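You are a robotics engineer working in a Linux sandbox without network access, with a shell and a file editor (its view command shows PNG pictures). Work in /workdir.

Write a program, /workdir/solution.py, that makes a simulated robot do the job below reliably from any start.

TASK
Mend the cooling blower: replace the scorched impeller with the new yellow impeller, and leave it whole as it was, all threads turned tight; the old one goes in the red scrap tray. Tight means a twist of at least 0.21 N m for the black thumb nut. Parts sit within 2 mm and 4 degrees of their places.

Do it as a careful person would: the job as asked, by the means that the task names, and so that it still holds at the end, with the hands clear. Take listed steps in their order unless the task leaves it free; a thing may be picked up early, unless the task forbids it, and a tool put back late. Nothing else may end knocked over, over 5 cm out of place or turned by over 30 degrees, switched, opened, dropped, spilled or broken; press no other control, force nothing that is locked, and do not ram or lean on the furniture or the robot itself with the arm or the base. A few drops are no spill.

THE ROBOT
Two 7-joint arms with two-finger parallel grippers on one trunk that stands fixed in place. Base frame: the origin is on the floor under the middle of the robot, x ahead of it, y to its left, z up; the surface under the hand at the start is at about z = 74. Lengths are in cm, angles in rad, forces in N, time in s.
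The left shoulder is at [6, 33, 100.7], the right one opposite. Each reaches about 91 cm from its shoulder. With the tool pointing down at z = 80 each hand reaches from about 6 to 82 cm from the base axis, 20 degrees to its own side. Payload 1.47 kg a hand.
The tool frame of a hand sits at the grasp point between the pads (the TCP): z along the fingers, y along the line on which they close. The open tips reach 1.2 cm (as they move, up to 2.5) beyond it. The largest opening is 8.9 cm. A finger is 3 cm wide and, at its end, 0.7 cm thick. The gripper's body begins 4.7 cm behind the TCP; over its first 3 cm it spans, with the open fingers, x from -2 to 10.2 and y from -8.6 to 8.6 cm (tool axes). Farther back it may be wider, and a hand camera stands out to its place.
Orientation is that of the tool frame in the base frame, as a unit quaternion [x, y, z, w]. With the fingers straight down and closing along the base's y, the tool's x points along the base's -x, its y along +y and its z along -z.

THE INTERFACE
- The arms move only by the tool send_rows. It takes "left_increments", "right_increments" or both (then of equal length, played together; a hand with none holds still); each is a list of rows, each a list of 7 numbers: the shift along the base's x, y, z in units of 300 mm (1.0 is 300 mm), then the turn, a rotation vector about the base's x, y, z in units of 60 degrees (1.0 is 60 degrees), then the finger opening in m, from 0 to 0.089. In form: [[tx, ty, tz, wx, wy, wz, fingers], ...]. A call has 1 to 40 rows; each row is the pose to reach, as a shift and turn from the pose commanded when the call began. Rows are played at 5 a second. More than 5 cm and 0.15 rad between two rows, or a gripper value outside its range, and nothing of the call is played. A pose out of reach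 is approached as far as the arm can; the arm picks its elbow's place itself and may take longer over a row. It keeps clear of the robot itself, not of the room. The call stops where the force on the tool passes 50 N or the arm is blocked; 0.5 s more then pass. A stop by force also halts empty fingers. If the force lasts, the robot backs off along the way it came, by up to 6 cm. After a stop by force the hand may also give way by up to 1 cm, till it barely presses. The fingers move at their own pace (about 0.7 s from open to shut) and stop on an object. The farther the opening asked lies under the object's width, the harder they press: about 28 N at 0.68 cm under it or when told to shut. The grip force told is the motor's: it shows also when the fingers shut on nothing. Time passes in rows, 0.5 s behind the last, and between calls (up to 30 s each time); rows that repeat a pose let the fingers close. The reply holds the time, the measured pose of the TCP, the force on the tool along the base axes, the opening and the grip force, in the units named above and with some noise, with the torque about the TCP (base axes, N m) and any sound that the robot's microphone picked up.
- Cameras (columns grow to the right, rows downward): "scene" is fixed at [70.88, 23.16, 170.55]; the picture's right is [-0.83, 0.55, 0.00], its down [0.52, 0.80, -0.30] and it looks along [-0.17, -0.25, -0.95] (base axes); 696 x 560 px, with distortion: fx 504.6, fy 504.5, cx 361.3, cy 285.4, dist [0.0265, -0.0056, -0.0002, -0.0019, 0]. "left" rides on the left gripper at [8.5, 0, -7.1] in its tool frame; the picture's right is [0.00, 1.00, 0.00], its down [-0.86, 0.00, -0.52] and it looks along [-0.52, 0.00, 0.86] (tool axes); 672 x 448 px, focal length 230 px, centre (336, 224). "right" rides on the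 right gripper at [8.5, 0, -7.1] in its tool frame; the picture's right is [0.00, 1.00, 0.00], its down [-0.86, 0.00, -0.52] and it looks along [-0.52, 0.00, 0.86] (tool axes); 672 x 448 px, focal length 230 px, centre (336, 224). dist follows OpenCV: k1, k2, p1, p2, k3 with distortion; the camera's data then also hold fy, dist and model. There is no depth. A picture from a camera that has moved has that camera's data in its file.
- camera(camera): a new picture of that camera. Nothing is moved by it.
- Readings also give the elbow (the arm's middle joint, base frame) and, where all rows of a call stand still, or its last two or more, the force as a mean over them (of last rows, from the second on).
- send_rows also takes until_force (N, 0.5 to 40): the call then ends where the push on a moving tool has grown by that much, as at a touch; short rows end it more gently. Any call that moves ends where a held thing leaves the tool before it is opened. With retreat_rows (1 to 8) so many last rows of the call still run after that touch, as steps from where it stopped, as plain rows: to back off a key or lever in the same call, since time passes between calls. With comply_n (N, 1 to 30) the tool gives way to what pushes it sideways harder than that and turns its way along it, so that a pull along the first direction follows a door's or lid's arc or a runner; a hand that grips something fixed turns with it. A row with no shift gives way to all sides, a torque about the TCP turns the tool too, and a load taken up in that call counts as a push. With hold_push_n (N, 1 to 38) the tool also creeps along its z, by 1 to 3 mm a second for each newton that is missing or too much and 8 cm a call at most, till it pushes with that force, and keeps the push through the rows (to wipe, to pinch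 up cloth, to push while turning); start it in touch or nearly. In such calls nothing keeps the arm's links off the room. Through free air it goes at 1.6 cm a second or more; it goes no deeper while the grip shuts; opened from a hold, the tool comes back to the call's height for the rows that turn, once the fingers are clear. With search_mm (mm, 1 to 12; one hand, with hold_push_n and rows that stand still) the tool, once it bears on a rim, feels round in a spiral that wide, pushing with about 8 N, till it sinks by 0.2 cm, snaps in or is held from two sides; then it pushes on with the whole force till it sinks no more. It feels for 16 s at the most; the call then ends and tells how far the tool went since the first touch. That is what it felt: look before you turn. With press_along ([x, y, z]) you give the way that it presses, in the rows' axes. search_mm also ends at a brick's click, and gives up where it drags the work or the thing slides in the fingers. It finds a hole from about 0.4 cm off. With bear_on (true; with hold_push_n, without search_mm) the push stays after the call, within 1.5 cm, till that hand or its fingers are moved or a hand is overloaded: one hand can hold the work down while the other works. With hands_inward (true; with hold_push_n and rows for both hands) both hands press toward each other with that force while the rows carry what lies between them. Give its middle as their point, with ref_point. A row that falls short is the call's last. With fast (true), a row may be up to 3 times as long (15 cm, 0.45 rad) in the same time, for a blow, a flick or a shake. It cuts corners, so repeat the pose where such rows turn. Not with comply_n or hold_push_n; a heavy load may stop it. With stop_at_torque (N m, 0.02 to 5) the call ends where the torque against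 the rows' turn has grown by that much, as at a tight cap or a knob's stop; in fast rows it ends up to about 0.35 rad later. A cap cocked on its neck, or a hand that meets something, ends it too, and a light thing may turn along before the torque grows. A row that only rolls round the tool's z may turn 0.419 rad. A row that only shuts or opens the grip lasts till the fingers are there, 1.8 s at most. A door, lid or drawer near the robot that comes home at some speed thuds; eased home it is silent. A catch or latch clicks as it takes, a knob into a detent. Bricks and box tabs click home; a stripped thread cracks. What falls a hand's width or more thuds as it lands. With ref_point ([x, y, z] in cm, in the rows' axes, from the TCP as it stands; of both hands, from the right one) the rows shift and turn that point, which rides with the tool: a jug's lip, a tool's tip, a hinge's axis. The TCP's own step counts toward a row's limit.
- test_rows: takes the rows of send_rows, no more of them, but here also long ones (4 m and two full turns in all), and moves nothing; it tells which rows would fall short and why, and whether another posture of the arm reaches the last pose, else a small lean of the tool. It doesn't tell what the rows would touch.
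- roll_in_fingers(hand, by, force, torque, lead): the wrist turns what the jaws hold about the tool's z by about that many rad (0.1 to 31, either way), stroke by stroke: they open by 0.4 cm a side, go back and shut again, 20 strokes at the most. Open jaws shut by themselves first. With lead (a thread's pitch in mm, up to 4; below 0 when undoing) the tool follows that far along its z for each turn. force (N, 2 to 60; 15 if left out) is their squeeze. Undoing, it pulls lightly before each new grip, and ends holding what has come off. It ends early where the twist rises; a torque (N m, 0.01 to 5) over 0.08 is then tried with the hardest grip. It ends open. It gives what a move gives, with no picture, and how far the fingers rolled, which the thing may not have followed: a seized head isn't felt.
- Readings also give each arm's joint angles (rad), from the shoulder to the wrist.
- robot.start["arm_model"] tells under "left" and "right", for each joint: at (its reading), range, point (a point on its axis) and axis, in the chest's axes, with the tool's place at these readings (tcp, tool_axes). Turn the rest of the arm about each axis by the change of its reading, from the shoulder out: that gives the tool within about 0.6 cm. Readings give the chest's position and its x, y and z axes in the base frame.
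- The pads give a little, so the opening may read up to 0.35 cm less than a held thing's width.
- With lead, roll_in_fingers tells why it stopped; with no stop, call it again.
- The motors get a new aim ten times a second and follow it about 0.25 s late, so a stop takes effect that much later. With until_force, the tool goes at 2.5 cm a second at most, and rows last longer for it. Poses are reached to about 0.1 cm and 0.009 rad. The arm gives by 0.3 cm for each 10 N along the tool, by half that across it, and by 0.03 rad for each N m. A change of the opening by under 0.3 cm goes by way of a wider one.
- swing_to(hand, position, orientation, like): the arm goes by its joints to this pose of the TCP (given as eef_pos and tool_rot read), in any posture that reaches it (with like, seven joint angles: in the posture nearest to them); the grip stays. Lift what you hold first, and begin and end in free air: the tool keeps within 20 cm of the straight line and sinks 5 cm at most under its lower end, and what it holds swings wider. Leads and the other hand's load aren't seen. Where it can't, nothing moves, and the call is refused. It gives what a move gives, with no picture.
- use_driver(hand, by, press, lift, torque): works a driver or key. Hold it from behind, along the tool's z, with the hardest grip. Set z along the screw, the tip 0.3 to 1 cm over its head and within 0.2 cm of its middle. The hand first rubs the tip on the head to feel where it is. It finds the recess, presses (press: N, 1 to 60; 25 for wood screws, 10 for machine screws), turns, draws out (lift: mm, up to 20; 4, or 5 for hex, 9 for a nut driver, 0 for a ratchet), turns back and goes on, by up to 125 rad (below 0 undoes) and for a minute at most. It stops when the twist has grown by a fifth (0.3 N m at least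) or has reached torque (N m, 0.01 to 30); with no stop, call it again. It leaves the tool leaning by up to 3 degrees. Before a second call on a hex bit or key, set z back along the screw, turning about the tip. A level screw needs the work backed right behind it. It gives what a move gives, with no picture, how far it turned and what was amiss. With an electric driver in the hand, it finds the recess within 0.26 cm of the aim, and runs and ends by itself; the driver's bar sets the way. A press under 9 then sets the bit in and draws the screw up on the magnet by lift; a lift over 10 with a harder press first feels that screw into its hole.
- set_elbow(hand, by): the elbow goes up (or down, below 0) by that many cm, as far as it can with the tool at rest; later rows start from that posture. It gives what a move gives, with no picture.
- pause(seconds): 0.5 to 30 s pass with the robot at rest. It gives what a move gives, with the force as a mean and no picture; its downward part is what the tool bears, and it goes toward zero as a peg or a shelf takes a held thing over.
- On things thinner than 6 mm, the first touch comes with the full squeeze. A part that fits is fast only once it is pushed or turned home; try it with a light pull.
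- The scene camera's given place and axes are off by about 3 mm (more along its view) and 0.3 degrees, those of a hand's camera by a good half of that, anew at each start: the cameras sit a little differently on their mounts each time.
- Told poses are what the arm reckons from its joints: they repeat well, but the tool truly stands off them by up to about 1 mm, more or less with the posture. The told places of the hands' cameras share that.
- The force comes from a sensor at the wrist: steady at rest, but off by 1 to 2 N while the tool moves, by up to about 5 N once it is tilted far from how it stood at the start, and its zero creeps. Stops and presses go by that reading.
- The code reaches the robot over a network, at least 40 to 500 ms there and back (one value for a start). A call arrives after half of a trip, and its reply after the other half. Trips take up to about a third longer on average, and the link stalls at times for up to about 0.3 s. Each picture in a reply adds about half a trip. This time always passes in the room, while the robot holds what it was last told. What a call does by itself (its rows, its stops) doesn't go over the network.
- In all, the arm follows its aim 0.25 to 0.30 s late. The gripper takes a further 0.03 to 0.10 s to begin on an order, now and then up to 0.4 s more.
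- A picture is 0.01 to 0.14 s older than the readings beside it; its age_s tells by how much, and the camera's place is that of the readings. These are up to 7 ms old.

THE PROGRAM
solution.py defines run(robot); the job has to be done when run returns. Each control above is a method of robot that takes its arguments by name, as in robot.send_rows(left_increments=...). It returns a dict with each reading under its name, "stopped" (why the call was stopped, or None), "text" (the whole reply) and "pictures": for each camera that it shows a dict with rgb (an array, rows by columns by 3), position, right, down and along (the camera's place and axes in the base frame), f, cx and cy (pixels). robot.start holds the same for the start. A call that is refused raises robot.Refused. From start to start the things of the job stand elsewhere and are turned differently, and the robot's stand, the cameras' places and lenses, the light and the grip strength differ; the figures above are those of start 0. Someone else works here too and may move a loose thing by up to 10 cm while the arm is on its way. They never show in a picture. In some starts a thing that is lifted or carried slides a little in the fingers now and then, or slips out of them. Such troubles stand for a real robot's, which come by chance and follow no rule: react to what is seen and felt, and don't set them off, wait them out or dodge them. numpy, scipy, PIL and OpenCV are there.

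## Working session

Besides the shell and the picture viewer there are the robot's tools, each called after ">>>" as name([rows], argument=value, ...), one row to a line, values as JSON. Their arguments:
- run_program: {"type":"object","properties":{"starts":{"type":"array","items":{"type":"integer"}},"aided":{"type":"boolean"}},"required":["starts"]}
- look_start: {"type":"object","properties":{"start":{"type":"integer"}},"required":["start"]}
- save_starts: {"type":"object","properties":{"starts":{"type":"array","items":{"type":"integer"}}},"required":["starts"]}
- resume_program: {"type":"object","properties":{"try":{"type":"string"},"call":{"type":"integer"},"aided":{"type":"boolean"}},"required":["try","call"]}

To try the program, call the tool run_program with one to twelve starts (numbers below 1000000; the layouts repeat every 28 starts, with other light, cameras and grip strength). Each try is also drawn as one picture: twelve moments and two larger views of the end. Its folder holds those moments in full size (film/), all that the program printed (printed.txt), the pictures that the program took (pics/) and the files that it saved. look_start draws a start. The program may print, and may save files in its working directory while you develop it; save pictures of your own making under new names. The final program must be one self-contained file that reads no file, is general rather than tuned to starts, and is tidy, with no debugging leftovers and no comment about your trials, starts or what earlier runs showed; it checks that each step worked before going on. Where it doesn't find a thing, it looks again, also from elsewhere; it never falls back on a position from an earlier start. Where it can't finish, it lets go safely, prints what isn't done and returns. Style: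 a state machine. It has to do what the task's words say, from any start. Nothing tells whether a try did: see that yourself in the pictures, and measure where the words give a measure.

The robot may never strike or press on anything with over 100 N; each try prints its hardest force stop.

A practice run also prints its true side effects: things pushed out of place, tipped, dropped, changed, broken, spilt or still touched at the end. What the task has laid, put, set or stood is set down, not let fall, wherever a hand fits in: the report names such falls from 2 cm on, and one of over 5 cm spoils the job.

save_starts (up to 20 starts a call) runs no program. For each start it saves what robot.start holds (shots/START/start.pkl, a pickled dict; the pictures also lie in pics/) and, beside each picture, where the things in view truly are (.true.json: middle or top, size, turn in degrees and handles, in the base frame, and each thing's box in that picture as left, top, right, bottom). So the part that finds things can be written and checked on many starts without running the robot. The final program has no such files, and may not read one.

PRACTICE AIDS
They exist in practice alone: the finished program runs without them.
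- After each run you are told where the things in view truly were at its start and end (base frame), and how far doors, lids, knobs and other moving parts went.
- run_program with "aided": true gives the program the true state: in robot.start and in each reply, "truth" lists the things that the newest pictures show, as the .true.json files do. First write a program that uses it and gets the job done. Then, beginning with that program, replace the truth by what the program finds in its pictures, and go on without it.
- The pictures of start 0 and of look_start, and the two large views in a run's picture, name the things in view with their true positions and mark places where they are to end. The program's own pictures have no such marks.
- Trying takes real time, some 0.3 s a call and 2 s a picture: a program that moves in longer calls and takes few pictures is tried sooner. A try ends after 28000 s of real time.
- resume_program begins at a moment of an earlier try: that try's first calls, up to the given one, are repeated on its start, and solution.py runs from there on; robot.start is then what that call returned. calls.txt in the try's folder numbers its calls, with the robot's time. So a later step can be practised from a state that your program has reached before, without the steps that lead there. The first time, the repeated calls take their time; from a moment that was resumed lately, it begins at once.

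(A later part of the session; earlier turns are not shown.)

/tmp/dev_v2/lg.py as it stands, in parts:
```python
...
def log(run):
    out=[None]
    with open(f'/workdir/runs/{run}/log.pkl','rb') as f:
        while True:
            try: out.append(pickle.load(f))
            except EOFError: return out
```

```bash
cd /workdir && tail -c +29001 dev/p5_job.py; cat dev/debug.py dev/x_drop.py
```

```text
ART if self.is_scrapped() else self.recover(State.LOCATE, Trouble("the tray is empty"))

    def is_scrapped(self):
        return any(tray_is_filled(view, self.tray) for view in self.survey()[:2])

    # -------------------------------------------------------------- loose parts

    def sight(self, part, view, near, within):
        """Where a view shows a part standing on the mat, as (foot, heading), or None."""
        near = at_height(near, self.blower[2])
        top = near + part.kind.height * UP
        if part.kind is COVER:
            found = find_cover(view, near + COVER_THICKNESS * UP, within)
            return found and (at_height(found[0], near[2]), found[1])
        if part is self.new:
            places = self.yellow_places([view], near, within)
        else:
            places = [point for _, point in spot_marks(view, part.kind.mark, top, within)[:12]
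                      if self.may_be(part, view, point) and fit_mark(view, part.kind.mark, point) is not None]
        return (at_height(min(places, key=lambda place: apart(place, near)), near[2]), 0.0) if places else None

    def may_be(self, part, view, mark):
        """Whether a mark has the part's colour round it and is not another part's own."""
        if part in (self.old, self.new) and part.kind.tint(view.colours(mark + circle(1.8, 24)[None])).mean() < 0.3:
            return False
        if any(apart(view.slide(mark, other.top[2]), other.top) < 1.0 and mark[2] < other.top[2] + 0.5
               for other in self.others(part)):
            return False
        return bool(self.bench.grid.read(self.bench.top, mark))

    def range_part(self, part, view, near):
        """The foot of a part that may lie at any height, from a second view beside the first; or None."""
        arm, near = self.nearer_arm(near), at_height(near, self.blower[2] + part.kind.height)
        for side in (90.0, -90.0):
            other = self.look_down(near + 7.0 * unit(arm.bearing(near) + side), self.CLOSE_LOOK, arm)
            tops = [top for top in range_marks(view, other, part.kind.mark, near, 12.0, np.arange(11.0))
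                    if self.may_be(part, view, top)]
            if tops:
                return min(tops, key=lambda top: apart(top, near)) - part.kind.height * UP
        return None

    def sight_upset(self, part, view, near, within):
        """Where a view shows a nut or an impeller lying any way up, as (foot, axis if on edge), or None."""
        kind, grid, found = part.kind, self.bench.grid, []
        self.furnish(part)
        floors = {0.0, TRAY_FLOOR, PLATE_TOP, IMPELLER_SEAT, COVER_NUT_SEAT, COVER_SEAT + COVER.height}
        for floor in floors if kind.tint else ():
            level = at_height(near, self.blower[2] + floor + 0.7 * kind.height)
            for middle, axis in find_discs(view, kind.radius, kind.tint, level, within):
                if abs(grid.read(self.bench.known, middle) - floor) < 0.45 and self.may_be(part, view, middle):
                    found.append((at_height(middle, self.blower[2] + grid.read(self.bench.known, middle)), axis))
        return min(found, key=lambda disc: apart(disc[0], near), default=None)

    def likely_places(self, part):
        """Where to look for a loose part: where it was left, all over the mat, on the blower, in the tray."""
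        left_at = self.blower if part.foot is None else part.foot
        yield left_at
        views = self.survey()
        for sight in (self.sight, self.sight_upset):
            for found in filter(None, (sight(part, view, left_at, 30.0) for view in views)):
                yield found[0]
        yield self.blower
        if self.tray is not None:
            yield self.tray.mean(0)

    def centre_on(self, sight, part, view, place):
        """Sight a part, once more from over it if it lies well aside; gives the view and what was found."""
        found = sight(part, view, place, 14.0)
        if found and apart(found[0], place) > 2.5:
            view = self.look_down(found[0], self.CLOSE_LOOK)
            found = sight(part, view, found[0], 6.0)
        return view, found

    def examine(self, part, place):
        """Look for a part round a place; gives its foot, its heading and how it lies, or None."""
        view, found = self.centre_on(self.sight, part, self.look_down(place, self.CLOSE_LOOK), place)
        if found and not self.troubles:
            return (*found, Lie.ON_MAT)
        foot = self.range_part(part, view, found[0] if found else place)
        dbg("ranged", part.name, found, foot)
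        if foot is not None:
            on_mat = found and apart(foot, found[0]) < 0.6 and foot[2] < self.blower[2] + 0.3
            return (*found, Lie.ON_MAT) if on_mat else (foot, part.heading, Lie.ASTRAY)
        view, found = self.centre_on(self.sight_upset, part, view, place)
        dbg("upset", found)
        if not found:
            return None
        foot, axis = found
        if axis is not None:
            return foot, axis, Lie.ON_EDGE
        upright = find_mark(view, part.kind.mark, foot + part.kind.height * UP, 1.0) is not None
        return foot, 0.0, Lie.ASTRAY if upright else Lie.UPSIDE_DOWN

    def locate(self):
        part = self.part
        if self.tried:
            self.survey()
        for found in filter(None, (self.examine(part, place) for place in self.likely_places(part))):
            part.foot, part.heading, part.lie = found
            return State.PICK_UP if part.lie in (Lie.ON_MAT, Lie.ASTRAY) else State.TURN_OVER
        if part is self.old and self.is_scrapped():
            return State.NEXT_PART
        raise Trouble(f"the {part.name} is not to be seen")

    def rolling_grip(self, kind, foot, axis):
        """The (hold, pose) from which the left hand can roll an upset part on, or None; axis is None off its edge."""
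        if axis is None:
            headings, holds = self.left.bearing(foot) + self.SWERVES, [Hold.rolling(self.left, kind, -19.0, False)]
        else:
            headings, holds = (axis, axis + 180.0), [Hold.rolling(self.left, kind, lean, True) for lean in (-19, -8, 0, 12)]
        for hold in holds:
            pose = self.clear_pose(hold, foot, headings, 0.3)
            if pose:
                return hold, pose
        return None

    def turn_over(self):
        """Roll an upset part from its back onto its edge or on onto a face; failing room, move it to where there is."""
        part, kind, on_edge = self.part, self.part.kind.upset, self.part.lie is Lie.ON_EDGE
        self.furnish(part)
        rolling = self.rolling_grip(kind, part.foot, part.heading if on_edge else None)
        hold, pose = rolling or self.choose_grip(part, kind)
        self.tried.append(pose)
        arm = hold.arm
        arm.opening = kind.opening
        self.travel(arm, pose.raised(kind.width + 1.0))
        arm.shift(pose.place - arm.place, pace=0.25, guard=4.0)
        width = arm.grip(0.0)
        dbg("turn over", part.lie, bool(rolling), arm.side, hold.lean, pose.heading, width)
        if not 0.5 * kind.height < width < 1.2 * kind.width:
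            arm.release(kind.opening)
            raise Trouble(f"the fingers missed the {part.name}")
        self.take(hold)
        self.rise(arm)
        if rolling:
            self.hold = hold = hold.rolled(on_edge)
        feet = self.bench.grid.points[::3, ::3][self.bench.room[::3, ::3] > kind.radius + 1.5]
        for foot in sorted(feet, key=lambda foot: apart(foot, arm.place)):
            bearing = self.left.bearing(foot)
            pose = self.clear_pose(hold, foot, [bearing] if rolling else arm.bearing(foot) + self.SWERVES, 1.0)
            if pose and self.rolling_grip(kind, foot + unit(bearing), bearing if rolling else None):
                if rolling:
                    arm.move(Pose(arm.place, arm.bearing(arm.place), max(arm.pose.lean, 0.0)))
                self.travel(arm, pose.raised(5.0))
                self.set_down(foot)
                self.withdraw(arm)
                return self.recover(State.LOCATE, Trouble(f"the {part.name} had fallen over"))
        raise Trouble(f"there is no room to turn the {part.name} over")

    # -------------------------------------------------------------- putting together

    def pick_up(self):
        part, kind, on_mat = self.part, self.part.kind, self.part.lie is Lie.ON_MAT
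        hold, pose = self.choose_grip(part, kind)
        self.tried.append(pose)
        arm = hold.arm
        arm.opening = kind.opening
        self.travel(arm, pose.raised(4.0))
        mark = find_mark(arm.look(), kind.mark, part.top, 1.2)
        dbg("pick", arm.side, hold.lean, pose.heading, self.can_fit(part, hold), part.top, mark, part.heading, arm.elbow_height(pose))
        if mark is None:
            raise Trouble(f"the {part.name} is no longer where it was seen")
        part.foot = mark - kind.height * UP
        self.close_on(part, hold, part.foot)
        view = arm.look()
        mark = find_mark(view, kind.mark, part.foot + kind.height * UP, 0.8)
        if mark is None:
            arm.release(kind.opening)
            raise Trouble(f"the {part.name} is not seen between the fingers")
        if on_mat:
            self.bench.bare |= self.bench.footprint(part.outline(part.foot, part.heading))
        dbg("held", (mark - kind.height * UP - arm.place) @ arm.axes - hold.offset)
        self.take(replace(hold, offset=(mark - kind.height * UP - arm.place) @ arm.axes,
                          twist=part.heading - arm.pose.heading), view.axes @ (mark - view.position))
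        if self.action == "fit" and on_mat and self.can_fit(part, hold):
            return State.FIT
        return State.SCRAP if part is self.old else State.SET_ASIDE

    def fit(self):
        """Bring the held part over its stud and lower it on."""
        part, kind, hold, arm = self.part, self.part.kind, self.hold, self.hold.arm
        self.travel(arm, hold.pose(part.seat, self.seat_heading(part, hold, 1)).at_least(self.safe_height(hold)))
        mark, slid = self.see_load()
        if slid > 0.08:
            return self.recover(State.SET_ASIDE, Trouble(f"the {part.name} has slid in the fingers"))
        self.hold = hold = replace(hold, offset=(at_height(mark, hold.foot[2]) - arm.place) @ arm.axes)
        over = part.seat + (kind.entry + 0.4) * UP
        if not arm.shift(over - hold.foot, pace=0.25, guard=4.0):
            arm.align(over, hold.offset)
            arm.shift(-1.2 * UP, pace=0.08, guard=3.0)
        dbg("entry", hold.foot - part.seat)
        if max(kind.engaged, kind.entry - 0.5) < hold.foot[2] - part.seat[2] < kind.entry + 0.25:
            arm.play([arm.row()] * 3, hold_push_n=5.0, search_mm=3.0, press_along=[0.0, 0.0, -1.0])
            dbg("searched", hold.foot - part.seat)
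        if kind is not NUT and hold.foot[2] - part.seat[2] < kind.entry - 0.3:
            arm.shift((part.seat[2] - 0.4 - hold.foot[2]) * UP, pace=0.15, guard=6.0)
        dbg("seated", hold.foot - part.seat)
        if hold.foot[2] - part.seat[2] > kind.engaged or apart(hold.foot, part.seat) > 0.35:
            self.take(hold)
            return self.recover(State.SET_ASIDE, Trouble(f"the {part.name} does not go on"))
        if kind is NUT:
            return State.START_THREAD
        self.hold, part.fitted, part.heading = None, True, self.heading
        arm.release(kind.opening)
        return State.CHECK_SEAT

    def check_seat(self):
        part, hold = self.part, self.fitting_hold(self.part)
        self.travel(self.right, hold.pose(part.seat + 2.8 * UP, self.seat_heading(part, hold)))
        rise = self.height_on_stud(part)
        if rise is None or rise > 0.2:
            return self.recover(State.LIFT_OFF, Trouble(f"the {part.name} does not sit home"))
        return State.NEXT_PART

    def inspect(self):
        """See that the scorched impeller still lies in the tray."""
        if self.is_scrapped():
            return State.DONE
        self.action, self.part = "remove", self.old
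        return self.recover(State.LOCATE, Trouble("the tray is empty"))


def run(robot):
    Job(robot).run()


# ---- development logging
np.set_printoptions(precision=3, suppress=True, linewidth=220)
def dbg(*a): print("   #", *[np.round(x,3) if isinstance(x,(float,np.floating)) else x for x in a])
class Logged:
    def __init__(s, r): s.r=r; s.start=r.start; s.Refused=r.Refused; s.n=0; s.seen={}
    def __getattr__(s, name):
        def call(**k):
            s.n+=1
            l=getattr(s.r,name)(**k)
            import pickle
            with open('log.pkl','ab') as f: pickle.dump((name,k,{a:(b if a!='pictures' else {c:{u:v for u,v in p.items() if u!='rgb'} for c,p in b.items()}) for a,b in l.items()}),f)
            if name=='camera':
                print(f"   {s.n} camera {k['camera']}")
                now={(t['name'],tuple(t['centre']),t['yaw'],t['tilt']) for t in l.get('truth',[]) if 'centre' in t and any(x in t['name'] for x in ('thumb','impel','cover','tray','leaflet'))}
                for t in sorted(now):
                    if t not in s.seen: print("      truth",*t); s.seen[t]=1
                return l
            d='left' if 'left_increments' in k or k.get('hand')=='left' else 'right'
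            A=Rotation.from_quat(l[d+'_tool_rot']).as_matrix()
            o={a:(np.round(b,1).tolist() if isinstance(b,list) else b) for a,b in k.items() if 'increments' not in a and a not in('ref_point','press_along')}
            extra=[x for x in l['text'].split('\n') if not x.startswith(('left','right','chest','time_s','stopped','hardest press','stops so far'))]
            print(f"   {s.n} {d[0]} {name if name!='send_rows' else len(k[d+'_increments'])} t={l['time_s']:.0f} p={l[d+'_eef_pos']} h={heading_of(A[:,1])+90:.1f} F={l[d+'_contact_force']} T={l[d+'_torque']} w={l[d+'_grip_width']} g={l[d+'_gripper_force']} j3={l[d+'_joint angles'][2]:.1f} {o or ''} {('STOP '+l['stopped'][:150]) if l['stopped'] else ''} {('EXTRA '+str(extra)) if extra else ''}")
            return l
        return call
def run(robot):
    Job(Logged(robot)).run()
    print(" "*4200)

WHAT,N='near_nut',5
class Dropper(Job):
    def where(s):
        T=[t for t in s.right.robot.camera(camera='scene')['truth'] if {'near_nut':'thumb','new':'yellow','cover':'cover'}[WHAT] in t['name']]
        T=[t for t in T if WHAT!='near_nut' or all(np.linalg.norm(t['centre']-(p.seat+.75*UP))>.3 for p in (s.far_nut,s.shaft_nut))]
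        return [((np.array(t['centre'])-s.blower).round(1).tolist(),t['tilt']) for t in T]
    def note(s,*a):
        with open('out.txt','a') as f: print(*a,file=f,end=' ')
    def next_part(s):
        part=getattr(s,WHAT)
        if not hasattr(s,'k'):
            s.k=0; s.rng=np.random.default_rng(int(abs(s.robot.start['right_eef_pos'][0])*100)+SEED)
            if WHAT=='new': s.survey(); s.action,s.part='remove',part
        if s.part is not part: return super().next_part()
        if s.k: s.note('-> ok',s.troubles,round(s.right.reply['time_s']-s.t),'s\n')
        s.k+=1
        if s.k>N: return State.DONE
        s.troubles,s.tried=0,[]
        s.locate(); s.pick_up()
        hold=s.hold; arm=hold.arm
        while True:
            p=s.blower+turned(COVER_OUTLINE[s.rng.integers(140)],0); p=p+unit(heading_of(p-s.blower))*s.rng.uniform(-.3,.9)*part.kind.radius
            pose=hold.pose(p,arm.pose.heading).at_least(s.safe_height(hold))
            if arm.reaches(pose): break
        s.travel(arm,pose)
        arm.release(part.kind.opening); arm.grip(0.0)
        s.t=arm.reply['time_s']; print('DROP',s.k); s.note('drop',s.k,'call',s.robot.n,s.where())
        return s.recover(State.SET_ASIDE,Slipped('dropped on purpose'))
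    def finish(s,state):
        if state is not State.DONE: s.note('-> FAILED',s.where(),'\n')
        super().finish(state)
SEED=0
def run(robot):
    Dropper(Logged(robot)).run(); print(" "*4200)
```

```bash
cd /workdir && for s in 19 20 23 24 1 13; do echo "== $s"; cat runs/013_start$s/out.txt 2>/dev/null; done; echo; grep -v "^ *$" runs/013_start24/printed.txt | cut -c1-230 | sed -n 85,140p
```

```text
== 19
drop 1 call 105 [([-10.5, 18.6, 0.7], 180)] -> ok 3 160 s
 drop 2 call 205 [([37.2, -20.0, 1.4], 90)] -> FAILED [([37.2, -20.0, 1.4], 90)] 
 == 20
drop 1 call 115 [([0.3, 16.7, 0.7], 180)] -> ok 3 174 s
 drop 2 call 220 [([-5.0, -7.2, 1.3], 153)] -> FAILED [([-5.0, -7.2, 1.3], 153)] 
 == 23
drop 1 call 109 [([28.7, 11.1, 1.4], 90)] -> FAILED [([28.7, 11.1, 1.4], 90)] 
 == 24
== 1
drop 1 call 109 [([1.5, -9.5, 0.7], 0)] -> FAILED [([1.4, -9.5, 0.7], 0)] 
 == 13
drop 1 call 107 [([0.9, -6.7, 1.5], 172)] -> FAILED [([0.9, -6.7, 1.5], 172)] 
 
   74 r 9 t=157 p=[49.76, -13.06, 85.23] h=129.9 F=[-0.6, -2.7, -0.3] T=[-0.04, -0.03, -0.02] w=2.77 g=14.1 j3=1.2   
   75 r 8 t=158 p=[49.76, -13.06, 85.23] h=129.9 F=[-0.3, -1.2, -0.2] T=[-0.02, -0.01, 0.02] w=2.77 g=14.5 j3=1.2 {'until_force': 4.0} STOP stopped in row 3 (right hand): the force on the tool changed by as much as was asked; the 
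   76 r 1 t=160 p=[49.75, -12.95, 85.26] h=129.7 F=[-0.2, -0.2, -0.1] T=[0.03, -0.03, 0.0] w=3.98 g=0.0 j3=1.2   
   77 r 9 t=162 p=[49.7, -12.98, 85.23] h=-80.6 F=[0.2, 0.1, 0.1] T=[-0.02, 0.01, -0.01] w=3.98 g=0.1 j3=0.5   
   78 r 1 t=164 p=[49.72, -12.96, 85.22] h=-80.3 F=[0.1, 0.1, -0.2] T=[-0.01, -0.02, -0.01] w=2.81 g=16.4 j3=0.5   
   79 r 9 t=167 p=[49.73, -13.01, 85.31] h=129.8 F=[0.2, -2.0, 0.1] T=[-0.06, -0.04, 0.0] w=2.81 g=16.2 j3=1.1   
   80 r 8 t=169 p=[49.72, -12.96, 85.91] h=129.6 F=[-0.1, -0.1, -0.2] T=[0.01, -0.01, -0.01] w=2.81 g=16.3 j3=1.2 {'until_force': 4.0}  
   81 r 1 t=170 p=[49.72, -12.95, 85.9] h=129.6 F=[-0.3, -0.1, 0.0] T=[0.02, -0.05, -0.01] w=2.81 g=27.2 j3=1.2   
   82 r 2 t=172 p=[49.72, -12.96, 86.45] h=129.6 F=[0.0, -0.1, -0.5] T=[0.02, 0.0, 0.0] w=2.81 g=27.5 j3=1.2 {'until_force': 15.0}  
   83 r 2 t=173 p=[49.69, -13.02, 88.33] h=129.6 F=[0.3, 0.1, -0.3] T=[-0.03, 0.05, 0.0] w=2.81 g=27.1 j3=1.2   
   84 r set_elbow t=175 p=[49.71, -12.95, 88.33] h=129.6 F=[0.1, -0.2, -0.3] T=[0.03, 0.0, -0.01] w=2.81 g=27.4 j3=0.7 {'hand': 'right', 'by': 15}  
   85 r 2 t=176 p=[49.7, -12.96, 88.31] h=129.6 F=[0.4, 0.0, -0.4] T=[0.0, 0.05, 0.0] w=2.81 g=27.4 j3=0.7   
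   86 r 4 t=178 p=[44.46, -22.64, 88.32] h=126.9 F=[0.0, -0.2, -0.1] T=[0.02, 0.01, -0.01] w=2.81 g=26.6 j3=0.6   
   87 r 14 t=182 p=[44.52, -22.53, 81.75] h=126.9 F=[-0.2, 0.1, 0.2] T=[-0.01, -0.04, -0.01] w=2.81 g=27.9 j3=0.6 {'until_force': 8.0}  
   88 r 17 t=186 p=[44.5, -22.48, 77.79] h=126.9 F=[-0.2, -0.1, -0.3] T=[0.02, -0.03, 0.0] w=2.77 g=27.2 j3=0.6 {'until_force': 6.0}  
   89 r 13 t=189 p=[44.52, -22.52, 76.68] h=126.9 F=[0.0, 0.1, -0.1] T=[-0.02, 0.01, -0.01] w=2.77 g=26.5 j3=0.5 {'until_force': 3.0} STOP stopped in row 10 (right hand): the force on the tool changed by as much as was asked; the 
   90 r 1 t=191 p=[44.52, -22.52, 76.68] h=126.9 F=[0.1, -0.2, -0.2] T=[0.03, 0.01, -0.01] w=3.98 g=0.0 j3=0.5   
   91 r 8 t=193 p=[44.47, -22.49, 88.18] h=126.9 F=[-0.2, 0.1, 0.0] T=[-0.01, -0.02, 0.0] w=3.98 g=0.1 j3=0.6   
   92 r 17 t=198 p=[38.03, -24.37, 89.29] h=15.4 F=[0.0, -0.2, -0.3] T=[0.05, -0.01, -0.01] w=8.89 g=0.0 j3=0.7   
   93 r set_elbow t=199 p=[37.99, -24.39, 89.25] h=15.4 F=[0.0, -0.3, -0.3] T=[0.05, -0.01, 0.0] w=8.89 g=0.1 j3=0.2 {'hand': 'right', 'by': 15}  
   94 r 2 t=201 p=[38.01, -24.38, 89.3] h=15.4 F=[0.0, -0.3, -0.2] T=[0.05, -0.02, 0.0] w=8.89 g=0.0 j3=0.2   
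   95 camera right
      truth black thumb nut (44.5, -22.5, 74.7) -40.0 0
   96 r 12 t=205 p=[44.45, -22.36, 88.2] h=95.4 F=[-0.3, -0.3, 0.0] T=[0.04, -0.05, -0.01] w=3.98 g=0.1 j3=-0.0   
   97 r 15 t=209 p=[44.36, -22.41, 80.73] h=95.2 F=[0.0, -0.3, -0.1] T=[0.05, -0.01, -0.01] w=3.98 g=0.0 j3=-0.0 {'until_force': 8.0}  
   98 camera right
   # pick right 0.0 95.355 True [ 44.42  -22.432  75.5  ] [ 44.473 -22.397  75.5  ] 0.0 128.692
   99 r 1 t=211 p=[44.45, -22.48, 80.74] h=95.2 F=[-0.1, 0.1, -0.1] T=[-0.02, -0.03, -0.01] w=3.98 g=0.2 j3=-0.0   
   100 r 1 t=212 p=[44.5, -22.37, 80.74] h=95.2 F=[0.1, 0.0, -0.3] T=[-0.01, 0.01, 0.0] w=3.98 g=0.1 j3=-0.0   
   101 r 14 t=216 p=[44.44, -22.37, 77.09] h=95.2 F=[-0.6, 0.0, -0.1] T=[0.0, -0.08, -0.01] w=3.98 g=0.0 j3=0.0 {'until_force': 4.0} STOP stopped in row 14 (right hand): the force on the tool changed by as much as was asked; the c
   102 r 2 t=217 p=[44.44, -22.38, 78.05] h=95.2 F=[0.0, -0.4, -0.4] T=[0.05, -0.01, -0.01] w=3.98 g=0.1 j3=0.0   
  NEXT_PART: the fingers met something over the near cover nut
Traceback (most recent call last):
  File "solution.py", line 1617, in run
    Dropper(Logged(robot)).run(); print(" "*4200)
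    ~~~~~~~~~~~~~~~~~~~~~~~~~~^^
  File "solution.py", line 830, in run
    state = getattr(self, state.name.lower())()
  File "solution.py", line 1598, in next_part
    if s.k: s.note('-> ok',s.troubles,round(s.right.reply['time_s']-s.t),'s\n')
                                                                    ^^^
AttributeError: 'Dropper' object has no attribute 't'
```

```bash
cd /workdir && cat dev/pic.py dev/lg.py dev/sub.py dev/mont.py /tmp/t4.py dev/brief.sh; ls runs/013_start24 runs/013_start24/pics | head -60
```

```text
import sys,glob,re
# pic.py run call... -> picture files of these camera calls
sys.path.insert(0,'/workdir/dev')
def pics(run):
    calls=[int(m.group(1)) for m in (re.match(r'   (\d+) camera',l) for l in open(f'/workdir/runs/{run}/printed.txt')) if m]
    files=sorted((f for f in glob.glob(f'/workdir/runs/{run}/pics/*.png') if '/000_' not in f),key=lambda f:int(f.split('/')[-1].split('_')[0]))
    return dict(zip(calls,files))
if __name__=='__main__':
    P=pics(sys.argv[1]); print(*[P[min(P,key=lambda c:abs(c-int(a)-.1))] for a in sys.argv[2:]])
import pickle,numpy as np
np.set_printoptions(precision=3,suppress=True,linewidth=200)
def log(run):
    out=[None]
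    with open(f'/workdir/runs/{run}/log.pkl','rb') as f:
        while True:
            try: out.append(pickle.load(f))
            except EOFError: return out
def sub(f,a,b):
    f={'H':'p1_head','V':'p2_vision','A':'p3_arm','B':'p4_bench','J':'p5_job','D':'debug'}.get(f,f)
    f=f if '/' in f else '/workdir/dev/'+f+'.py'
    s=open(f).read(); assert s.count(a)==1,(f,a,s.count(a)); open(f,'w').write(s.replace(a,b))
import sys,cv2,numpy as np,os
# mont.py out cols scale crop(l,t,r,b|-) files...
out,cols,sc,crop=sys.argv[1],int(sys.argv[2]),float(sys.argv[3]),sys.argv[4]
ims=[]
for f in sys.argv[5:]:
    im=cv2.imread(f)
    if crop!='-':
        l,t,r,b=map(int,crop.split(','));im=im[t:b,l:r]
    im=cv2.resize(im,None,fx=sc,fy=sc,interpolation=cv2.INTER_CUBIC if sc>1 else cv2.INTER_AREA)
    g=float(os.environ.get('G',1))
    if g!=1: im=(255*(im/255.)**g).astype(np.uint8)
    cv2.putText(im,'/'.join(f.split('/')[-3:]).replace('pics/','').replace('runs/',''),(3,12),0,0.4,(0,255,255),1)
    ims.append(im)
h=max(i.shape[0] for i in ims);w=max(i.shape[1] for i in ims)
ims=[cv2.copyMakeBorder(i,0,h-i.shape[0],0,w-i.shape[1],0) for i in ims]
while len(ims)%cols: ims.append(ims[0]*0)
cv2.imwrite(out,np.vstack([np.hstack(ims[i:i+cols]) for i in range(0,len(ims),cols)]))
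import sys,time,pickle; sys.path.insert(0,'/workdir/dev'); sys.path.insert(0,'/workdir')
from solution import *
from v0 import load
from pic import pics
from lg import log
class R: pass
def job(run):
    r=R(); r.start=pickle.load(open(f'shots/{int(run.split("start")[1])%28}/start.pkl','rb')); j=Job(r)
    P=pics(run); L=log(run); ks=sorted(P)
    k=[i for i,c in enumerate(ks) if 'scene' in P[c]][1]
    views=[View(load(P[c])) for c in ks[k-2:k+1]]
    T={t['name']:t for t in L[ks[k]][2]['truth']}
    j.blower=bl=at_height(T['blower cover']['centre'],74); j.heading=0.
    j.bench=Bench(views,bl,0.)
    trays=[find_tray(views[k],bl+3.6*UP,35) for k in (1,0,2)]; j.tray=next((t for t in trays if t is not None),None)
    for part, place, height in ((j.near_nut, bl-[6.8,0,0], COVER_NUT_SEAT), (j.far_nut, bl+[6.8,0,0], COVER_NUT_SEAT),(j.cover, bl, COVER_SEAT), (j.shaft_nut, bl, SHAFT_NUT_SEAT),(j.old, bl, IMPELLER_SEAT), (j.new, bl, IMPELLER_SEAT)):
        part.seat=at_height(place,74+height)
    j.new.foot=j.yellow_places(views,bl,40)[0]
    return j,trays
if __name__=='__main__':
  for s in (10,22,25,8,1,4,26):
    j,trays=job(f'010_start{s}'); t=time.time()
    h,p=j.choose_grip(j.new); print(s,[t is not None for t in trays],j.new.foot,h.arm.side,h.lean,h.exact,round(p.heading),round(h.arm.elbow_height(p),1),round(time.time()-t,2))
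    if h.arm is j.left:
        j.action='fit'; print('   spot',j.choose_spot(j.new,h))
    if s==4:
        j.cover.fitted=False; j.shaft_nut.fitted=False;j.shaft_nut.foot=np.array([51.6,-13.1,74])
        h,p=j.choose_grip(j.shaft_nut); print('   nut',h.arm.side,h.lean,h.exact,round(p.heading),j.bench.crowding(p,4.0,.3))
  v=View(load('runs/010_start7/pics/317_right.png')); print(find_yellow(v,np.array([75.8,-13.8,75.2]),14))
#!/bin/bash
# brief.sh RUNPREFIX : troubles and extras of each try (at most 25 lines each)
for d in /workdir/runs/$1*; do echo "== $(basename $d)"; grep -E '^  [A-Z_]+:|EXTRA|^Not done|^The |Traceback|Error|^(remove|fit) ' $d/printed.txt | grep -v "EXTRA \['hardest" | sed -E 's/^   ([0-9]+) .*(t=[0-9]+).*EXTRA/  \1 \2/' | cut -c1-150 | uniq -c | sed -E 's/^ +1 //' | awk '/^(remove|fit) /{step=$0;next}/^The blower is/{print;next}{if(step!=""){print " ["step"]";step=""};print}' | head -${2:-25}; done
runs/013_start24:
calls.txt
film
film.png
log.pkl
pics
printed.txt
solution.py

runs/013_start24/pics:
000_left.json
000_left.png
000_right.json
000_right.png
000_scene.json
000_scene.png
010_scene.json
010_scene.png
012_right.json
012_right.png
015_right.json
015_right.png
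017_right.json
017_right.png
020_right.json
020_right.png
022_right.json
022_right.png
031_right.json
031_right.png
034_right.json
034_right.png
035_scene.json
035_scene.png
040_right.json
040_right.png
119_right.json
119_right.png
123_right.json
123_right.png
```

```bash
cd /workdir && python3 - <<'E'
import sys; sys.path.insert(0,'dev')
from lg import log
L=log('013_start24')
print(L[101][2]['text'])
for t in L[98][2]['truth']: print({k:v for k,v in t.items() if k!='box'})
E
ls runs/013_start24/film; python3 dev/mont.py /tmp/m.png 2 1 - runs/013_start24/pics/123_right.png runs/013_start24/pics/119_right.png runs/013_start24/pics/035_scene.png $(ls runs/013_start24/film/*.png | tail -1)
```

```text
time_s: 215.8
left_eef_pos: [39.96, 43.05, 109.69]
left_tool_rot: [0.867, 0.498, -0.001, -0.001]
left_contact_force: [-0.3, -0.1, 0.1]
left_torque: [0.02, -0.03, 0.0]
left_grip_width: 8.89
left_gripper_force: 0.1
left_joint angles: [-0.37, -0.414, 0.066, 2.07, 0.023, 1.485, 0.73]
left_elbow: [-0.4, 30.2, 129.6]
right_eef_pos: [44.44, -22.37, 77.09]
right_tool_rot: [0.674, 0.738, 0.003, 0.002]
right_contact_force: [-0.6, 0.0, -0.1]
right_torque: [0.0, -0.08, -0.01]
right_grip_width: 3.98
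right_gripper_force: 0.0
right_joint angles: [0.269, 0.157, 0.002, 2.517, -0.003, 0.459, -1.388]
right_elbow: [15.41, -30.4, 128.81]
right joints allow a turn about the tool's z of: [5.236, -1.745]
chest position: [0.0, 0.02, 100.7]
chest axes: [[1.0, 0.0001, 0.0001], [-0.0001, 1.0, 0.0], [-0.0001, 0.0, 1.0]]
stopped in row 14 (right hand): the force on the tool changed by as much as was asked; the commanded pose now lies on the row's line, as far along as the tool got
{'name': 'yellow impeller', 'centre': [78.1, -2.5, 75.6], 'size': [6.8, 6.8, 3.2], 'yaw': 77.0, 'tilt': 0, 'foot_top_z': [74.0, 77.2]}
{'name': 'blower cover', 'centre': [56.5, -13.1, 82.9], 'size': [16.0, 10.5, 3.0], 'yaw': 180.0, 'tilt': 0, 'foot_top_z': [81.4, 84.4]}
{'name': 'black thumb nut', 'centre': [56.5, -13.0, 82.9], 'size': [2.8, 2.8, 1.5], 'yaw': 180.0, 'tilt': 0, 'foot_top_z': [82.2, 83.7]}
{'name': 'black thumb nut', 'centre': [63.3, -13.0, 82.5], 'size': [2.8, 2.8, 1.5], 'yaw': 180.0, 'tilt': 0, 'foot_top_z': [81.8, 83.3]}
{'name': 'black thumb nut', 'centre': [44.5, -22.5, 74.7], 'size': [2.8, 2.8, 1.5], 'yaw': -40.0, 'tilt': 0, 'foot_top_z': [74.0, 75.5]}
{'name': 'scorched impeller', 'centre': [56.5, -13.0, 80.6], 'size': [6.8, 6.8, 3.2], 'yaw': 180.0, 'tilt': 0, 'foot_top_z': [79.0, 82.2]}
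{'name': 'scrap tray', 'top': [38.8, -11.5, 74.4], 'size': [10.4, 13.4], 'yaw': 180.0}
{'name': 'red scrap tray', 'centre': [38.8, -11.5, 75.8], 'size': [11.0, 14.0, 3.6], 'yaw': 180.0, 'tilt': 0, 'foot_top_z': [74.0, 77.6]}
{'name': 'leaflet', 'centre': [60.1, -33.6, 87.3], 'size': [42.0, 19.3, 26.5], 'yaw': -171.0, 'tilt': 0, 'foot_top_z': [74.0, 100.5]}
00_0s.png
01_21s.png
02_37s.png
03_55s.png
04_71s.png
05_84s.png
06_104s.png
07_116s.png
08_142s.png
09_172s.png
10_193s.png
11_217s.png
```

View /tmp/m.png

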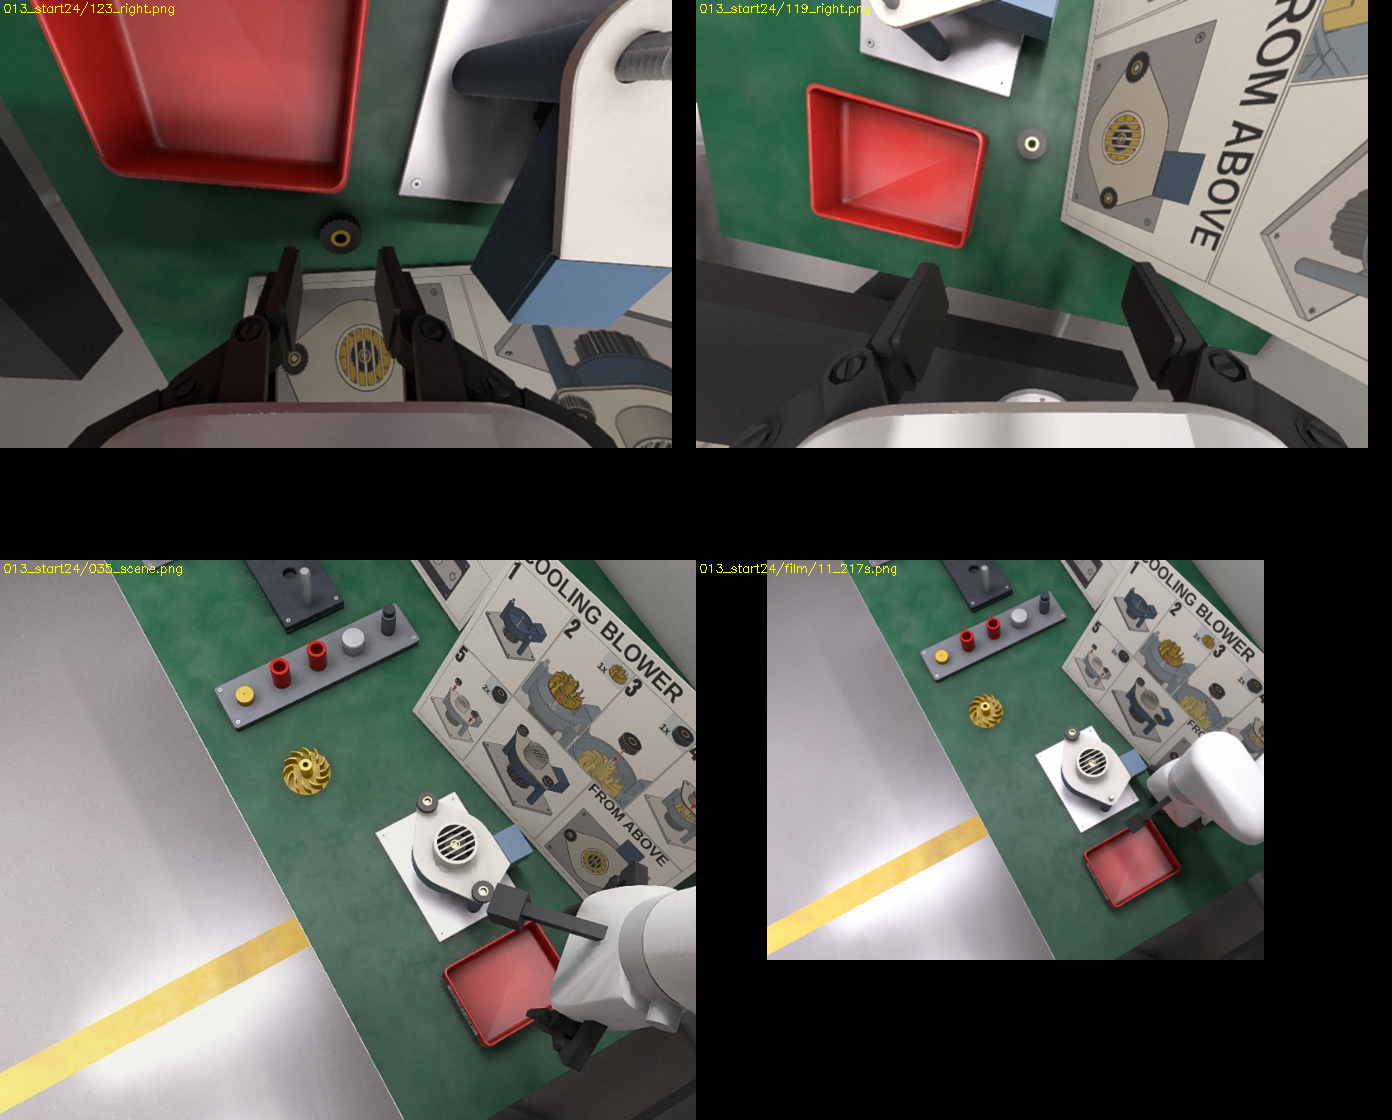

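```bash
cd /workdir; grep -v "^ *$" runs/013_start19/printed.txt | cut -c1-200 | awk '/DROP 2/{p=1} p' | grep -E "^  [A-Z]|#|^   (40[0-9]|41[0-2]) " | head -70
```

```text
  SET_ASIDE: dropped on purpose
   # ranged near cover nut None None
   # upset None
   # ranged near cover nut None None
   # upset None
   # ranged near cover nut None None
   # upset None
   # ranged near cover nut None None
   # upset None
  LOCATE: the near cover nut is not to be seen
   # ranged near cover nut None None
   # upset None
   # ranged near cover nut None None
   # upset None
   # ranged near cover nut None None
   # upset None
   # ranged near cover nut None None
   # upset None
   # ranged near cover nut None None
   # upset None
  LOCATE: the near cover nut is not to be seen
   # ranged near cover nut None None
   # upset None
   # ranged near cover nut None None
   # upset None
   # ranged near cover nut None None
   # upset None
   # ranged near cover nut None None
   # upset None
   # ranged near cover nut None None
   # upset None
  LOCATE: the near cover nut is not to be seen
   # ranged near cover nut None None
   # upset None
   # ranged near cover nut None None
   # upset None
   # ranged near cover nut None None
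   # upset None
   # ranged near cover nut None None
   # upset None
   # ranged near cover nut None None
   # upset None
  LOCATE: the near cover nut is not to be seen
   # ranged near cover nut None None
   # upset None
   # ranged near cover nut None None
   # upset None
   # ranged near cover nut None None
   # upset None
   # ranged near cover nut None None
   # upset None
   # ranged near cover nut None None
   # upset None
  LOCATE: the near cover nut is not to be seen
   # ranged near cover nut None None
   # upset None
   400 camera scene
   401 r 8 t=608 p=[54.52, -5.81, 89.39] h=29.1 F=[0.1, -0.2, 0.0] T=[0.04, 0.02, 0.0] w=8.88 g=0.1 j3=0.4   
   402 camera right
   403 r 3 t=609 p=[51.6, -0.49, 89.32] h=35.7 F=[0.5, 0.0, -0.2] T=[0.01, 0.08, 0.0] w=8.88 g=0.1 j3=0.4   
   404 camera right
   405 r 5 t=611 p=[57.49, -11.29, 89.34] h=22.7 F=[0.2, 0.0, 0.2] T=[0.0, 0.03, 0.0] w=8.88 g=0.0 j3=0.3   
   406 camera right
   # ranged near cover nut None None
   # upset None
   407 r 12 t=615 p=[27.57, -20.55, 96.49] h=30.8 F=[0.5, -0.2, 0.2] T=[0.03, 0.08, 0.01] w=8.88 g=0.1 j3=0.2  STOP stopped in row 12 (right hand): the arm was blocked; the commanded pose is now the m
  LOCATE: stopped in row 12 (right hand): the arm was blocked; the commanded pose is now the measured one
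   408 r set_elbow t=617 p=[27.69, -20.88, 96.47] h=30.2 F=[0.2, 0.1, 0.0] T=[-0.02, 0.04, -0.01] w=8.88 g=0.0 j3=0.3 {'hand': 'right', 'by': 15} STOP stopped (right hand): the arm was blocked (forear
   409 r 2 t=618 p=[27.68, -20.88, 96.46] h=30.2 F=[0.3, 0.0, -0.2] T=[0.0, 0.04, 0.0] w=8.88 g=0.1 j3=0.3   
   410 r 11 t=621 p=[55.74, -10.96, 89.28] h=23.8 F=[0.0, 0.0, -0.3] T=[0.03, 0.0, 0.0] w=8.88 g=0.0 j3=0.4   
```

```bash
cd /workdir && grep -v "^ *$" runs/013_start1/printed.txt | cut -c1-190 | awk '/DROP 1/{p=1} p' | grep -E "^  [A-Z]|#|STOP|truth" | head -70
```

```text
      truth black thumb nut (63.0, -12.5, 74.7) -37.0 0
  SET_ASIDE: dropped on purpose
   # ranged near cover nut (array([ 62.993, -12.452,  74.   ]), 0.0) [ 62.965 -12.426  73.91 ]
   # pick right 18.0 131.837 True [ 62.993 -12.452  75.5  ] [ 62.916 -12.425  75.5  ] 0.0 117.171
      truth black thumb nut (62.9, -12.5, 74.8) -37.0 1
  LOCATE: the near cover nut is not seen between the fingers
      truth black thumb nut (62.9, -12.5, 74.7) -37.0 0
   # ranged near cover nut (array([ 62.916, -12.425,  74.   ]), 0.0) [ 62.935 -12.444  73.953]
   # pick right 22.0 147.886 True [ 62.916 -12.425  75.5  ] [ 62.877 -12.453  75.5  ] 0.0 114.349
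   141 r 14 t=240 p=[62.92, -12.37, 77.83] h=147.9 F=[0.0, 1.5, 0.1] T=[-0.16, -0.01, 0.04] w=4.0 g=0.0 j3=0.1 {'until_force': 4.0} STOP stopped in row 14 (right hand): the force on the tool
  LOCATE: the fingers met something over the near cover nut
      truth leaflet (65.6, -25.0, 87.3) 179.0 0
   # ranged near cover nut (array([ 62.977, -12.453,  74.   ]), 0.0) [ 62.937 -12.449  73.938]
   # pick right 0.0 -12.159 False [ 62.977 -12.453  75.5  ] [ 62.918 -12.48   75.5  ] 0.0 119.118
   157 r 14 t=265 p=[63.87, -12.75, 78.08] h=-12.4 F=[0.5, -1.4, 1.0] T=[0.02, -0.02, -0.06] w=3.93 g=0.0 j3=-0.3 {'until_force': 4.0} STOP stopped in row 12 (right hand): the force on the t
  LOCATE: the fingers met something over the near cover nut
   # ranged near cover nut (array([ 62.918, -12.38 ,  74.   ]), 0.0) [ 62.945 -12.439  73.938]
   # pick right 9.0 -28.075 True [ 62.918 -12.38   75.5  ] [ 62.916 -12.494  75.5  ] 0.0 121.003
   177 r 14 t=291 p=[62.83, -12.61, 78.27] h=-28.3 F=[0.9, -1.6, 0.0] T=[0.0, 0.02, -0.08] w=3.93 g=0.1 j3=-0.3 {'until_force': 4.0} STOP stopped in row 12 (right hand): the force on the too
  LOCATE: the fingers met something over the near cover nut
   # ranged near cover nut (array([ 62.916, -12.394,  74.   ]), 0.0) [ 62.956 -12.456  73.946]
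   # pick right 15.0 -44.087 True [ 62.916 -12.394  75.5  ] [ 62.93  -12.489  75.5  ] 0.0 120.777
   197 r 14 t=318 p=[62.94, -12.51, 77.74] h=-44.3 F=[-0.6, 0.1, 0.6] T=[-0.03, -0.06, 0.01] w=4.0 g=0.1 j3=-0.4 {'until_force': 4.0} STOP stopped in row 14 (right hand): the force on the to
  LOCATE: the fingers met something over the near cover nut
   # ranged near cover nut (array([ 62.93 , -12.489,  74.   ]), 0.0) [ 62.941 -12.451  73.941]
   # pick right 0.0 3.825 False [ 62.93  -12.489  75.5  ] [ 62.92  -12.489  75.5  ] 0.0 119.086
   213 r 14 t=341 p=[63.87, -12.45, 78.91] h=3.6 F=[0.1, -0.2, 0.9] T=[-0.05, -0.01, -0.02] w=4.0 g=0.1 j3=-0.2 {'until_force': 4.0} STOP stopped in row 9 (right hand): the force on the tool
  LOCATE: the fingers met something over the near cover nut
   # ranged near cover nut (array([ 62.92 , -12.389,  74.   ]), 0.0) [ 62.937 -12.429  73.951]
   # pick right 18.0 131.917 True [ 62.92  -12.389  75.5  ] [ 62.883 -12.448  75.5  ] 0.0 117.211
  LOCATE: the near cover nut is not seen between the fingers
   # ranged near cover nut (array([ 62.883, -12.448,  74.   ]), 0.0) [ 62.905 -12.426  74.073]
   # pick right 22.0 147.876 True [ 62.883 -12.448  75.5  ] [ 62.858 -12.45   75.5  ] 0.0 114.392
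   248 r 14 t=395 p=[62.87, -12.41, 77.79] h=147.6 F=[-0.3, 1.4, 0.4] T=[-0.16, -0.04, 0.0] w=3.96 g=0.0 j3=0.1 {'until_force': 4.0} STOP stopped in row 14 (right hand): the force on the too
  LOCATE: the fingers met something over the near cover nut
   # ranged near cover nut (array([ 62.858, -12.45 ,  74.   ]), 0.0) [ 62.924 -12.457  73.99 ]
   261 r 15 t=416 p=[62.86, -12.45, 83.63] h=116.0 F=[0.2, 0.4, 1.3] T=[-0.11, 0.03, 0.01] w=4.04 g=0.4 j3=0.1 {'until_force': 8.0} STOP stopped in row 13 (right hand): the force on the tool
  LOCATE: the hand met something on its way down
   # ranged near cover nut (array([ 62.858, -12.45 ,  74.   ]), 0.0) [ 62.916 -12.489  73.876]
   # pick right 18.0 -44.118 True [ 62.858 -12.45   75.5  ] [ 62.909 -12.498  75.5  ] 0.0 120.895
   280 r 13 t=444 p=[62.9, -12.48, 77.92] h=-43.8 F=[-0.2, -0.1, 1.1] T=[0.01, -0.04, 0.0] w=4.04 g=0.1 j3=-0.1 {'until_force': 4.0} STOP stopped in row 12 (right hand): the force on the too
  LOCATE: the fingers met something over the near cover nut
   # ranged near cover nut (array([ 62.909, -12.498,  74.   ]), 0.0) [ 62.907 -12.46   73.933]
   # pick right 6.0 -28.177 True [ 62.909 -12.498  75.5  ] [ 62.935 -12.504  75.5  ] 0.0 120.728
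   299 r 14 t=469 p=[62.76, -12.42, 78.47] h=-27.8 F=[0.0, -0.3, 0.7] T=[-0.04, -0.03, -0.03] w=3.96 g=0.1 j3=-0.0 {'until_force': 4.0} STOP stopped in row 10 (right hand): the force on the 
  LOCATE: the fingers met something over the near cover nut
   # ranged near cover nut (array([ 62.935, -12.504,  74.   ]), 0.0) [ 62.932 -12.528  73.678]
   # pick right 18.0 -60.191 True [ 62.935 -12.504  75.5  ] [ 62.899 -12.513  75.5  ] 0.0 119.858
   317 r 14 t=494 p=[62.98, -12.64, 79.05] h=-60.0 F=[0.6, -1.8, 0.5] T=[-0.02, 0.04, 0.04] w=3.96 g=0.1 j3=-0.1 {'until_force': 4.0} STOP stopped in row 10 (right hand): the force on the to
  LOCATE: the fingers met something over the near cover nut
   # ranged near cover nut (array([ 62.899, -12.513,  74.   ]), 0.0) [ 62.911 -12.466  73.929]
   # pick right 0.0 -12.187 True [ 62.899 -12.513  75.5  ] [ 62.907 -12.505  75.5  ] 0.0 119.729
   332 r 14 t=516 p=[63.03, -12.54, 78.89] h=-12.1 F=[0.0, -0.8, 0.7] T=[-0.01, -0.01, -0.02] w=3.93 g=0.1 j3=0.0 {'until_force': 4.0} STOP stopped in row 9 (right hand): the force on the to
  LOCATE: the fingers met something over the near cover nut
```

```bash
cd /workdir && for s in 23 19; do grep -v "^ *$" runs/013_start$s/printed.txt | cut -c1-190 | awk '/DROP 1/{p=1} p' | grep -E "^  [A-Z]|# (upset \(|turn|pick|measure)|truth" | uniq -c | head -24; grep "# measure" runs/013_start$s/printed.txt | cut -c1-170; done
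```

```text
      1       truth black thumb nut (85.1, 3.2, 75.4) -132.0 90
      1   SET_ASIDE: dropped on purpose
      1    # upset (array([55.952, -6.762, 84.4  ]), 109.17897605895996)
      1    # turn over Lie.ON_EDGE False right 0.0 107.723 0.0
      1   LOCATE: the fingers missed the near cover nut
      1    # upset (array([57.58 , -8.354, 84.4  ]), 159.44391632080078)
      1    # turn over Lie.ON_EDGE False right 0.0 -22.449 0.0
      1   LOCATE: the fingers missed the near cover nut
      6   LOCATE: the near cover nut is not to be seen
      1    # upset (array([55.987, -6.72 , 84.4  ]), 106.9275131225586)
      1    # turn over Lie.ON_EDGE False right 0.0 -68.256 0.0
      1   LOCATE: the fingers missed the near cover nut
      1   LOCATE: the near cover nut is not to be seen
      1    # upset (array([56.903, -9.043, 84.4  ]), 109.65383720397949)
      1    # turn over Lie.ON_EDGE False right 0.0 25.215 0.0
      1   LOCATE: the fingers missed the near cover nut
      2   LOCATE: the near cover nut is not to be seen
   # measure [49.563 -7.936 83.385] [63.156 -7.905 83.382] [ 0.116  0.083  0.141  0.001 -0.001  0.   ] -0.085 [56.359 -7.92  74.   ] 0.132 [ 0.176  0.022 -0.105  0.138  0
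      1       truth black thumb nut (50.9, 15.6, 74.7) 75.0 180
      1   SET_ASIDE: dropped on purpose
      1    # upset (array([50.914, 15.628, 74.01 ]), None)
      1    # turn over Lie.UPSIDE_DOWN True left -19.0 -21.136 2.77
      1   LOCATE: the near cover nut had fallen over
      1       truth black thumb nut (51.6, 15.0, 75.4) 66.0 90
      1    # upset (array([51.574, 14.996, 74.01 ]), 150.25525283813477)
      1    # turn over Lie.ON_EDGE True left -19 -29.745 2.84
      1   LOCATE: the near cover nut had fallen over
      1       truth black thumb nut (52.8, 13.6, 74.7) 56.0 0
      1    # pick right 0.0 -19.062 True [52.785 13.68  75.51 ] [52.822 13.577 75.51 ] 0.0 114.991
      1       truth black thumb nut (52.8, 13.5, 74.8) 56.0 2
      1       truth black thumb nut (50.3, -13.4, 74.7) 51.0 0
      1    # pick right 0.0 -24.074 True [ 50.307 -13.35   75.51 ] [ 50.277 -13.447  75.51 ] 0.0 125.959
      1       truth black thumb nut (50.3, -13.5, 74.8) 51.0 2
      1       truth black thumb nut (98.6, -23.0, 75.4) -2.0 90
      1   SET_ASIDE: dropped on purpose
      5   LOCATE: the near cover nut is not to be seen
      1   LOCATE: stopped in row 12 (right hand): the arm was blocked; the commanded pose is now the measured one
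      4   LOCATE: the near cover nut is not to be seen
      1    # upset (array([ 41.754, -23.616,  84.085]), 90.0)
      1    # turn over Lie.ON_EDGE False right 50.0 -97.28 0.0
      1   LOCATE: the fingers missed the near cover nut
   # measure [54.671 -3.047 83.4  ] [68.225 -3.029 83.404] [ 0.066 -0.16   0.003 -0.     0.    -0.   ] -0.09 [61.448 -3.038 74.01 ] 0.076 [ 0.336  0.51  -0.016 -0.187  0.
```

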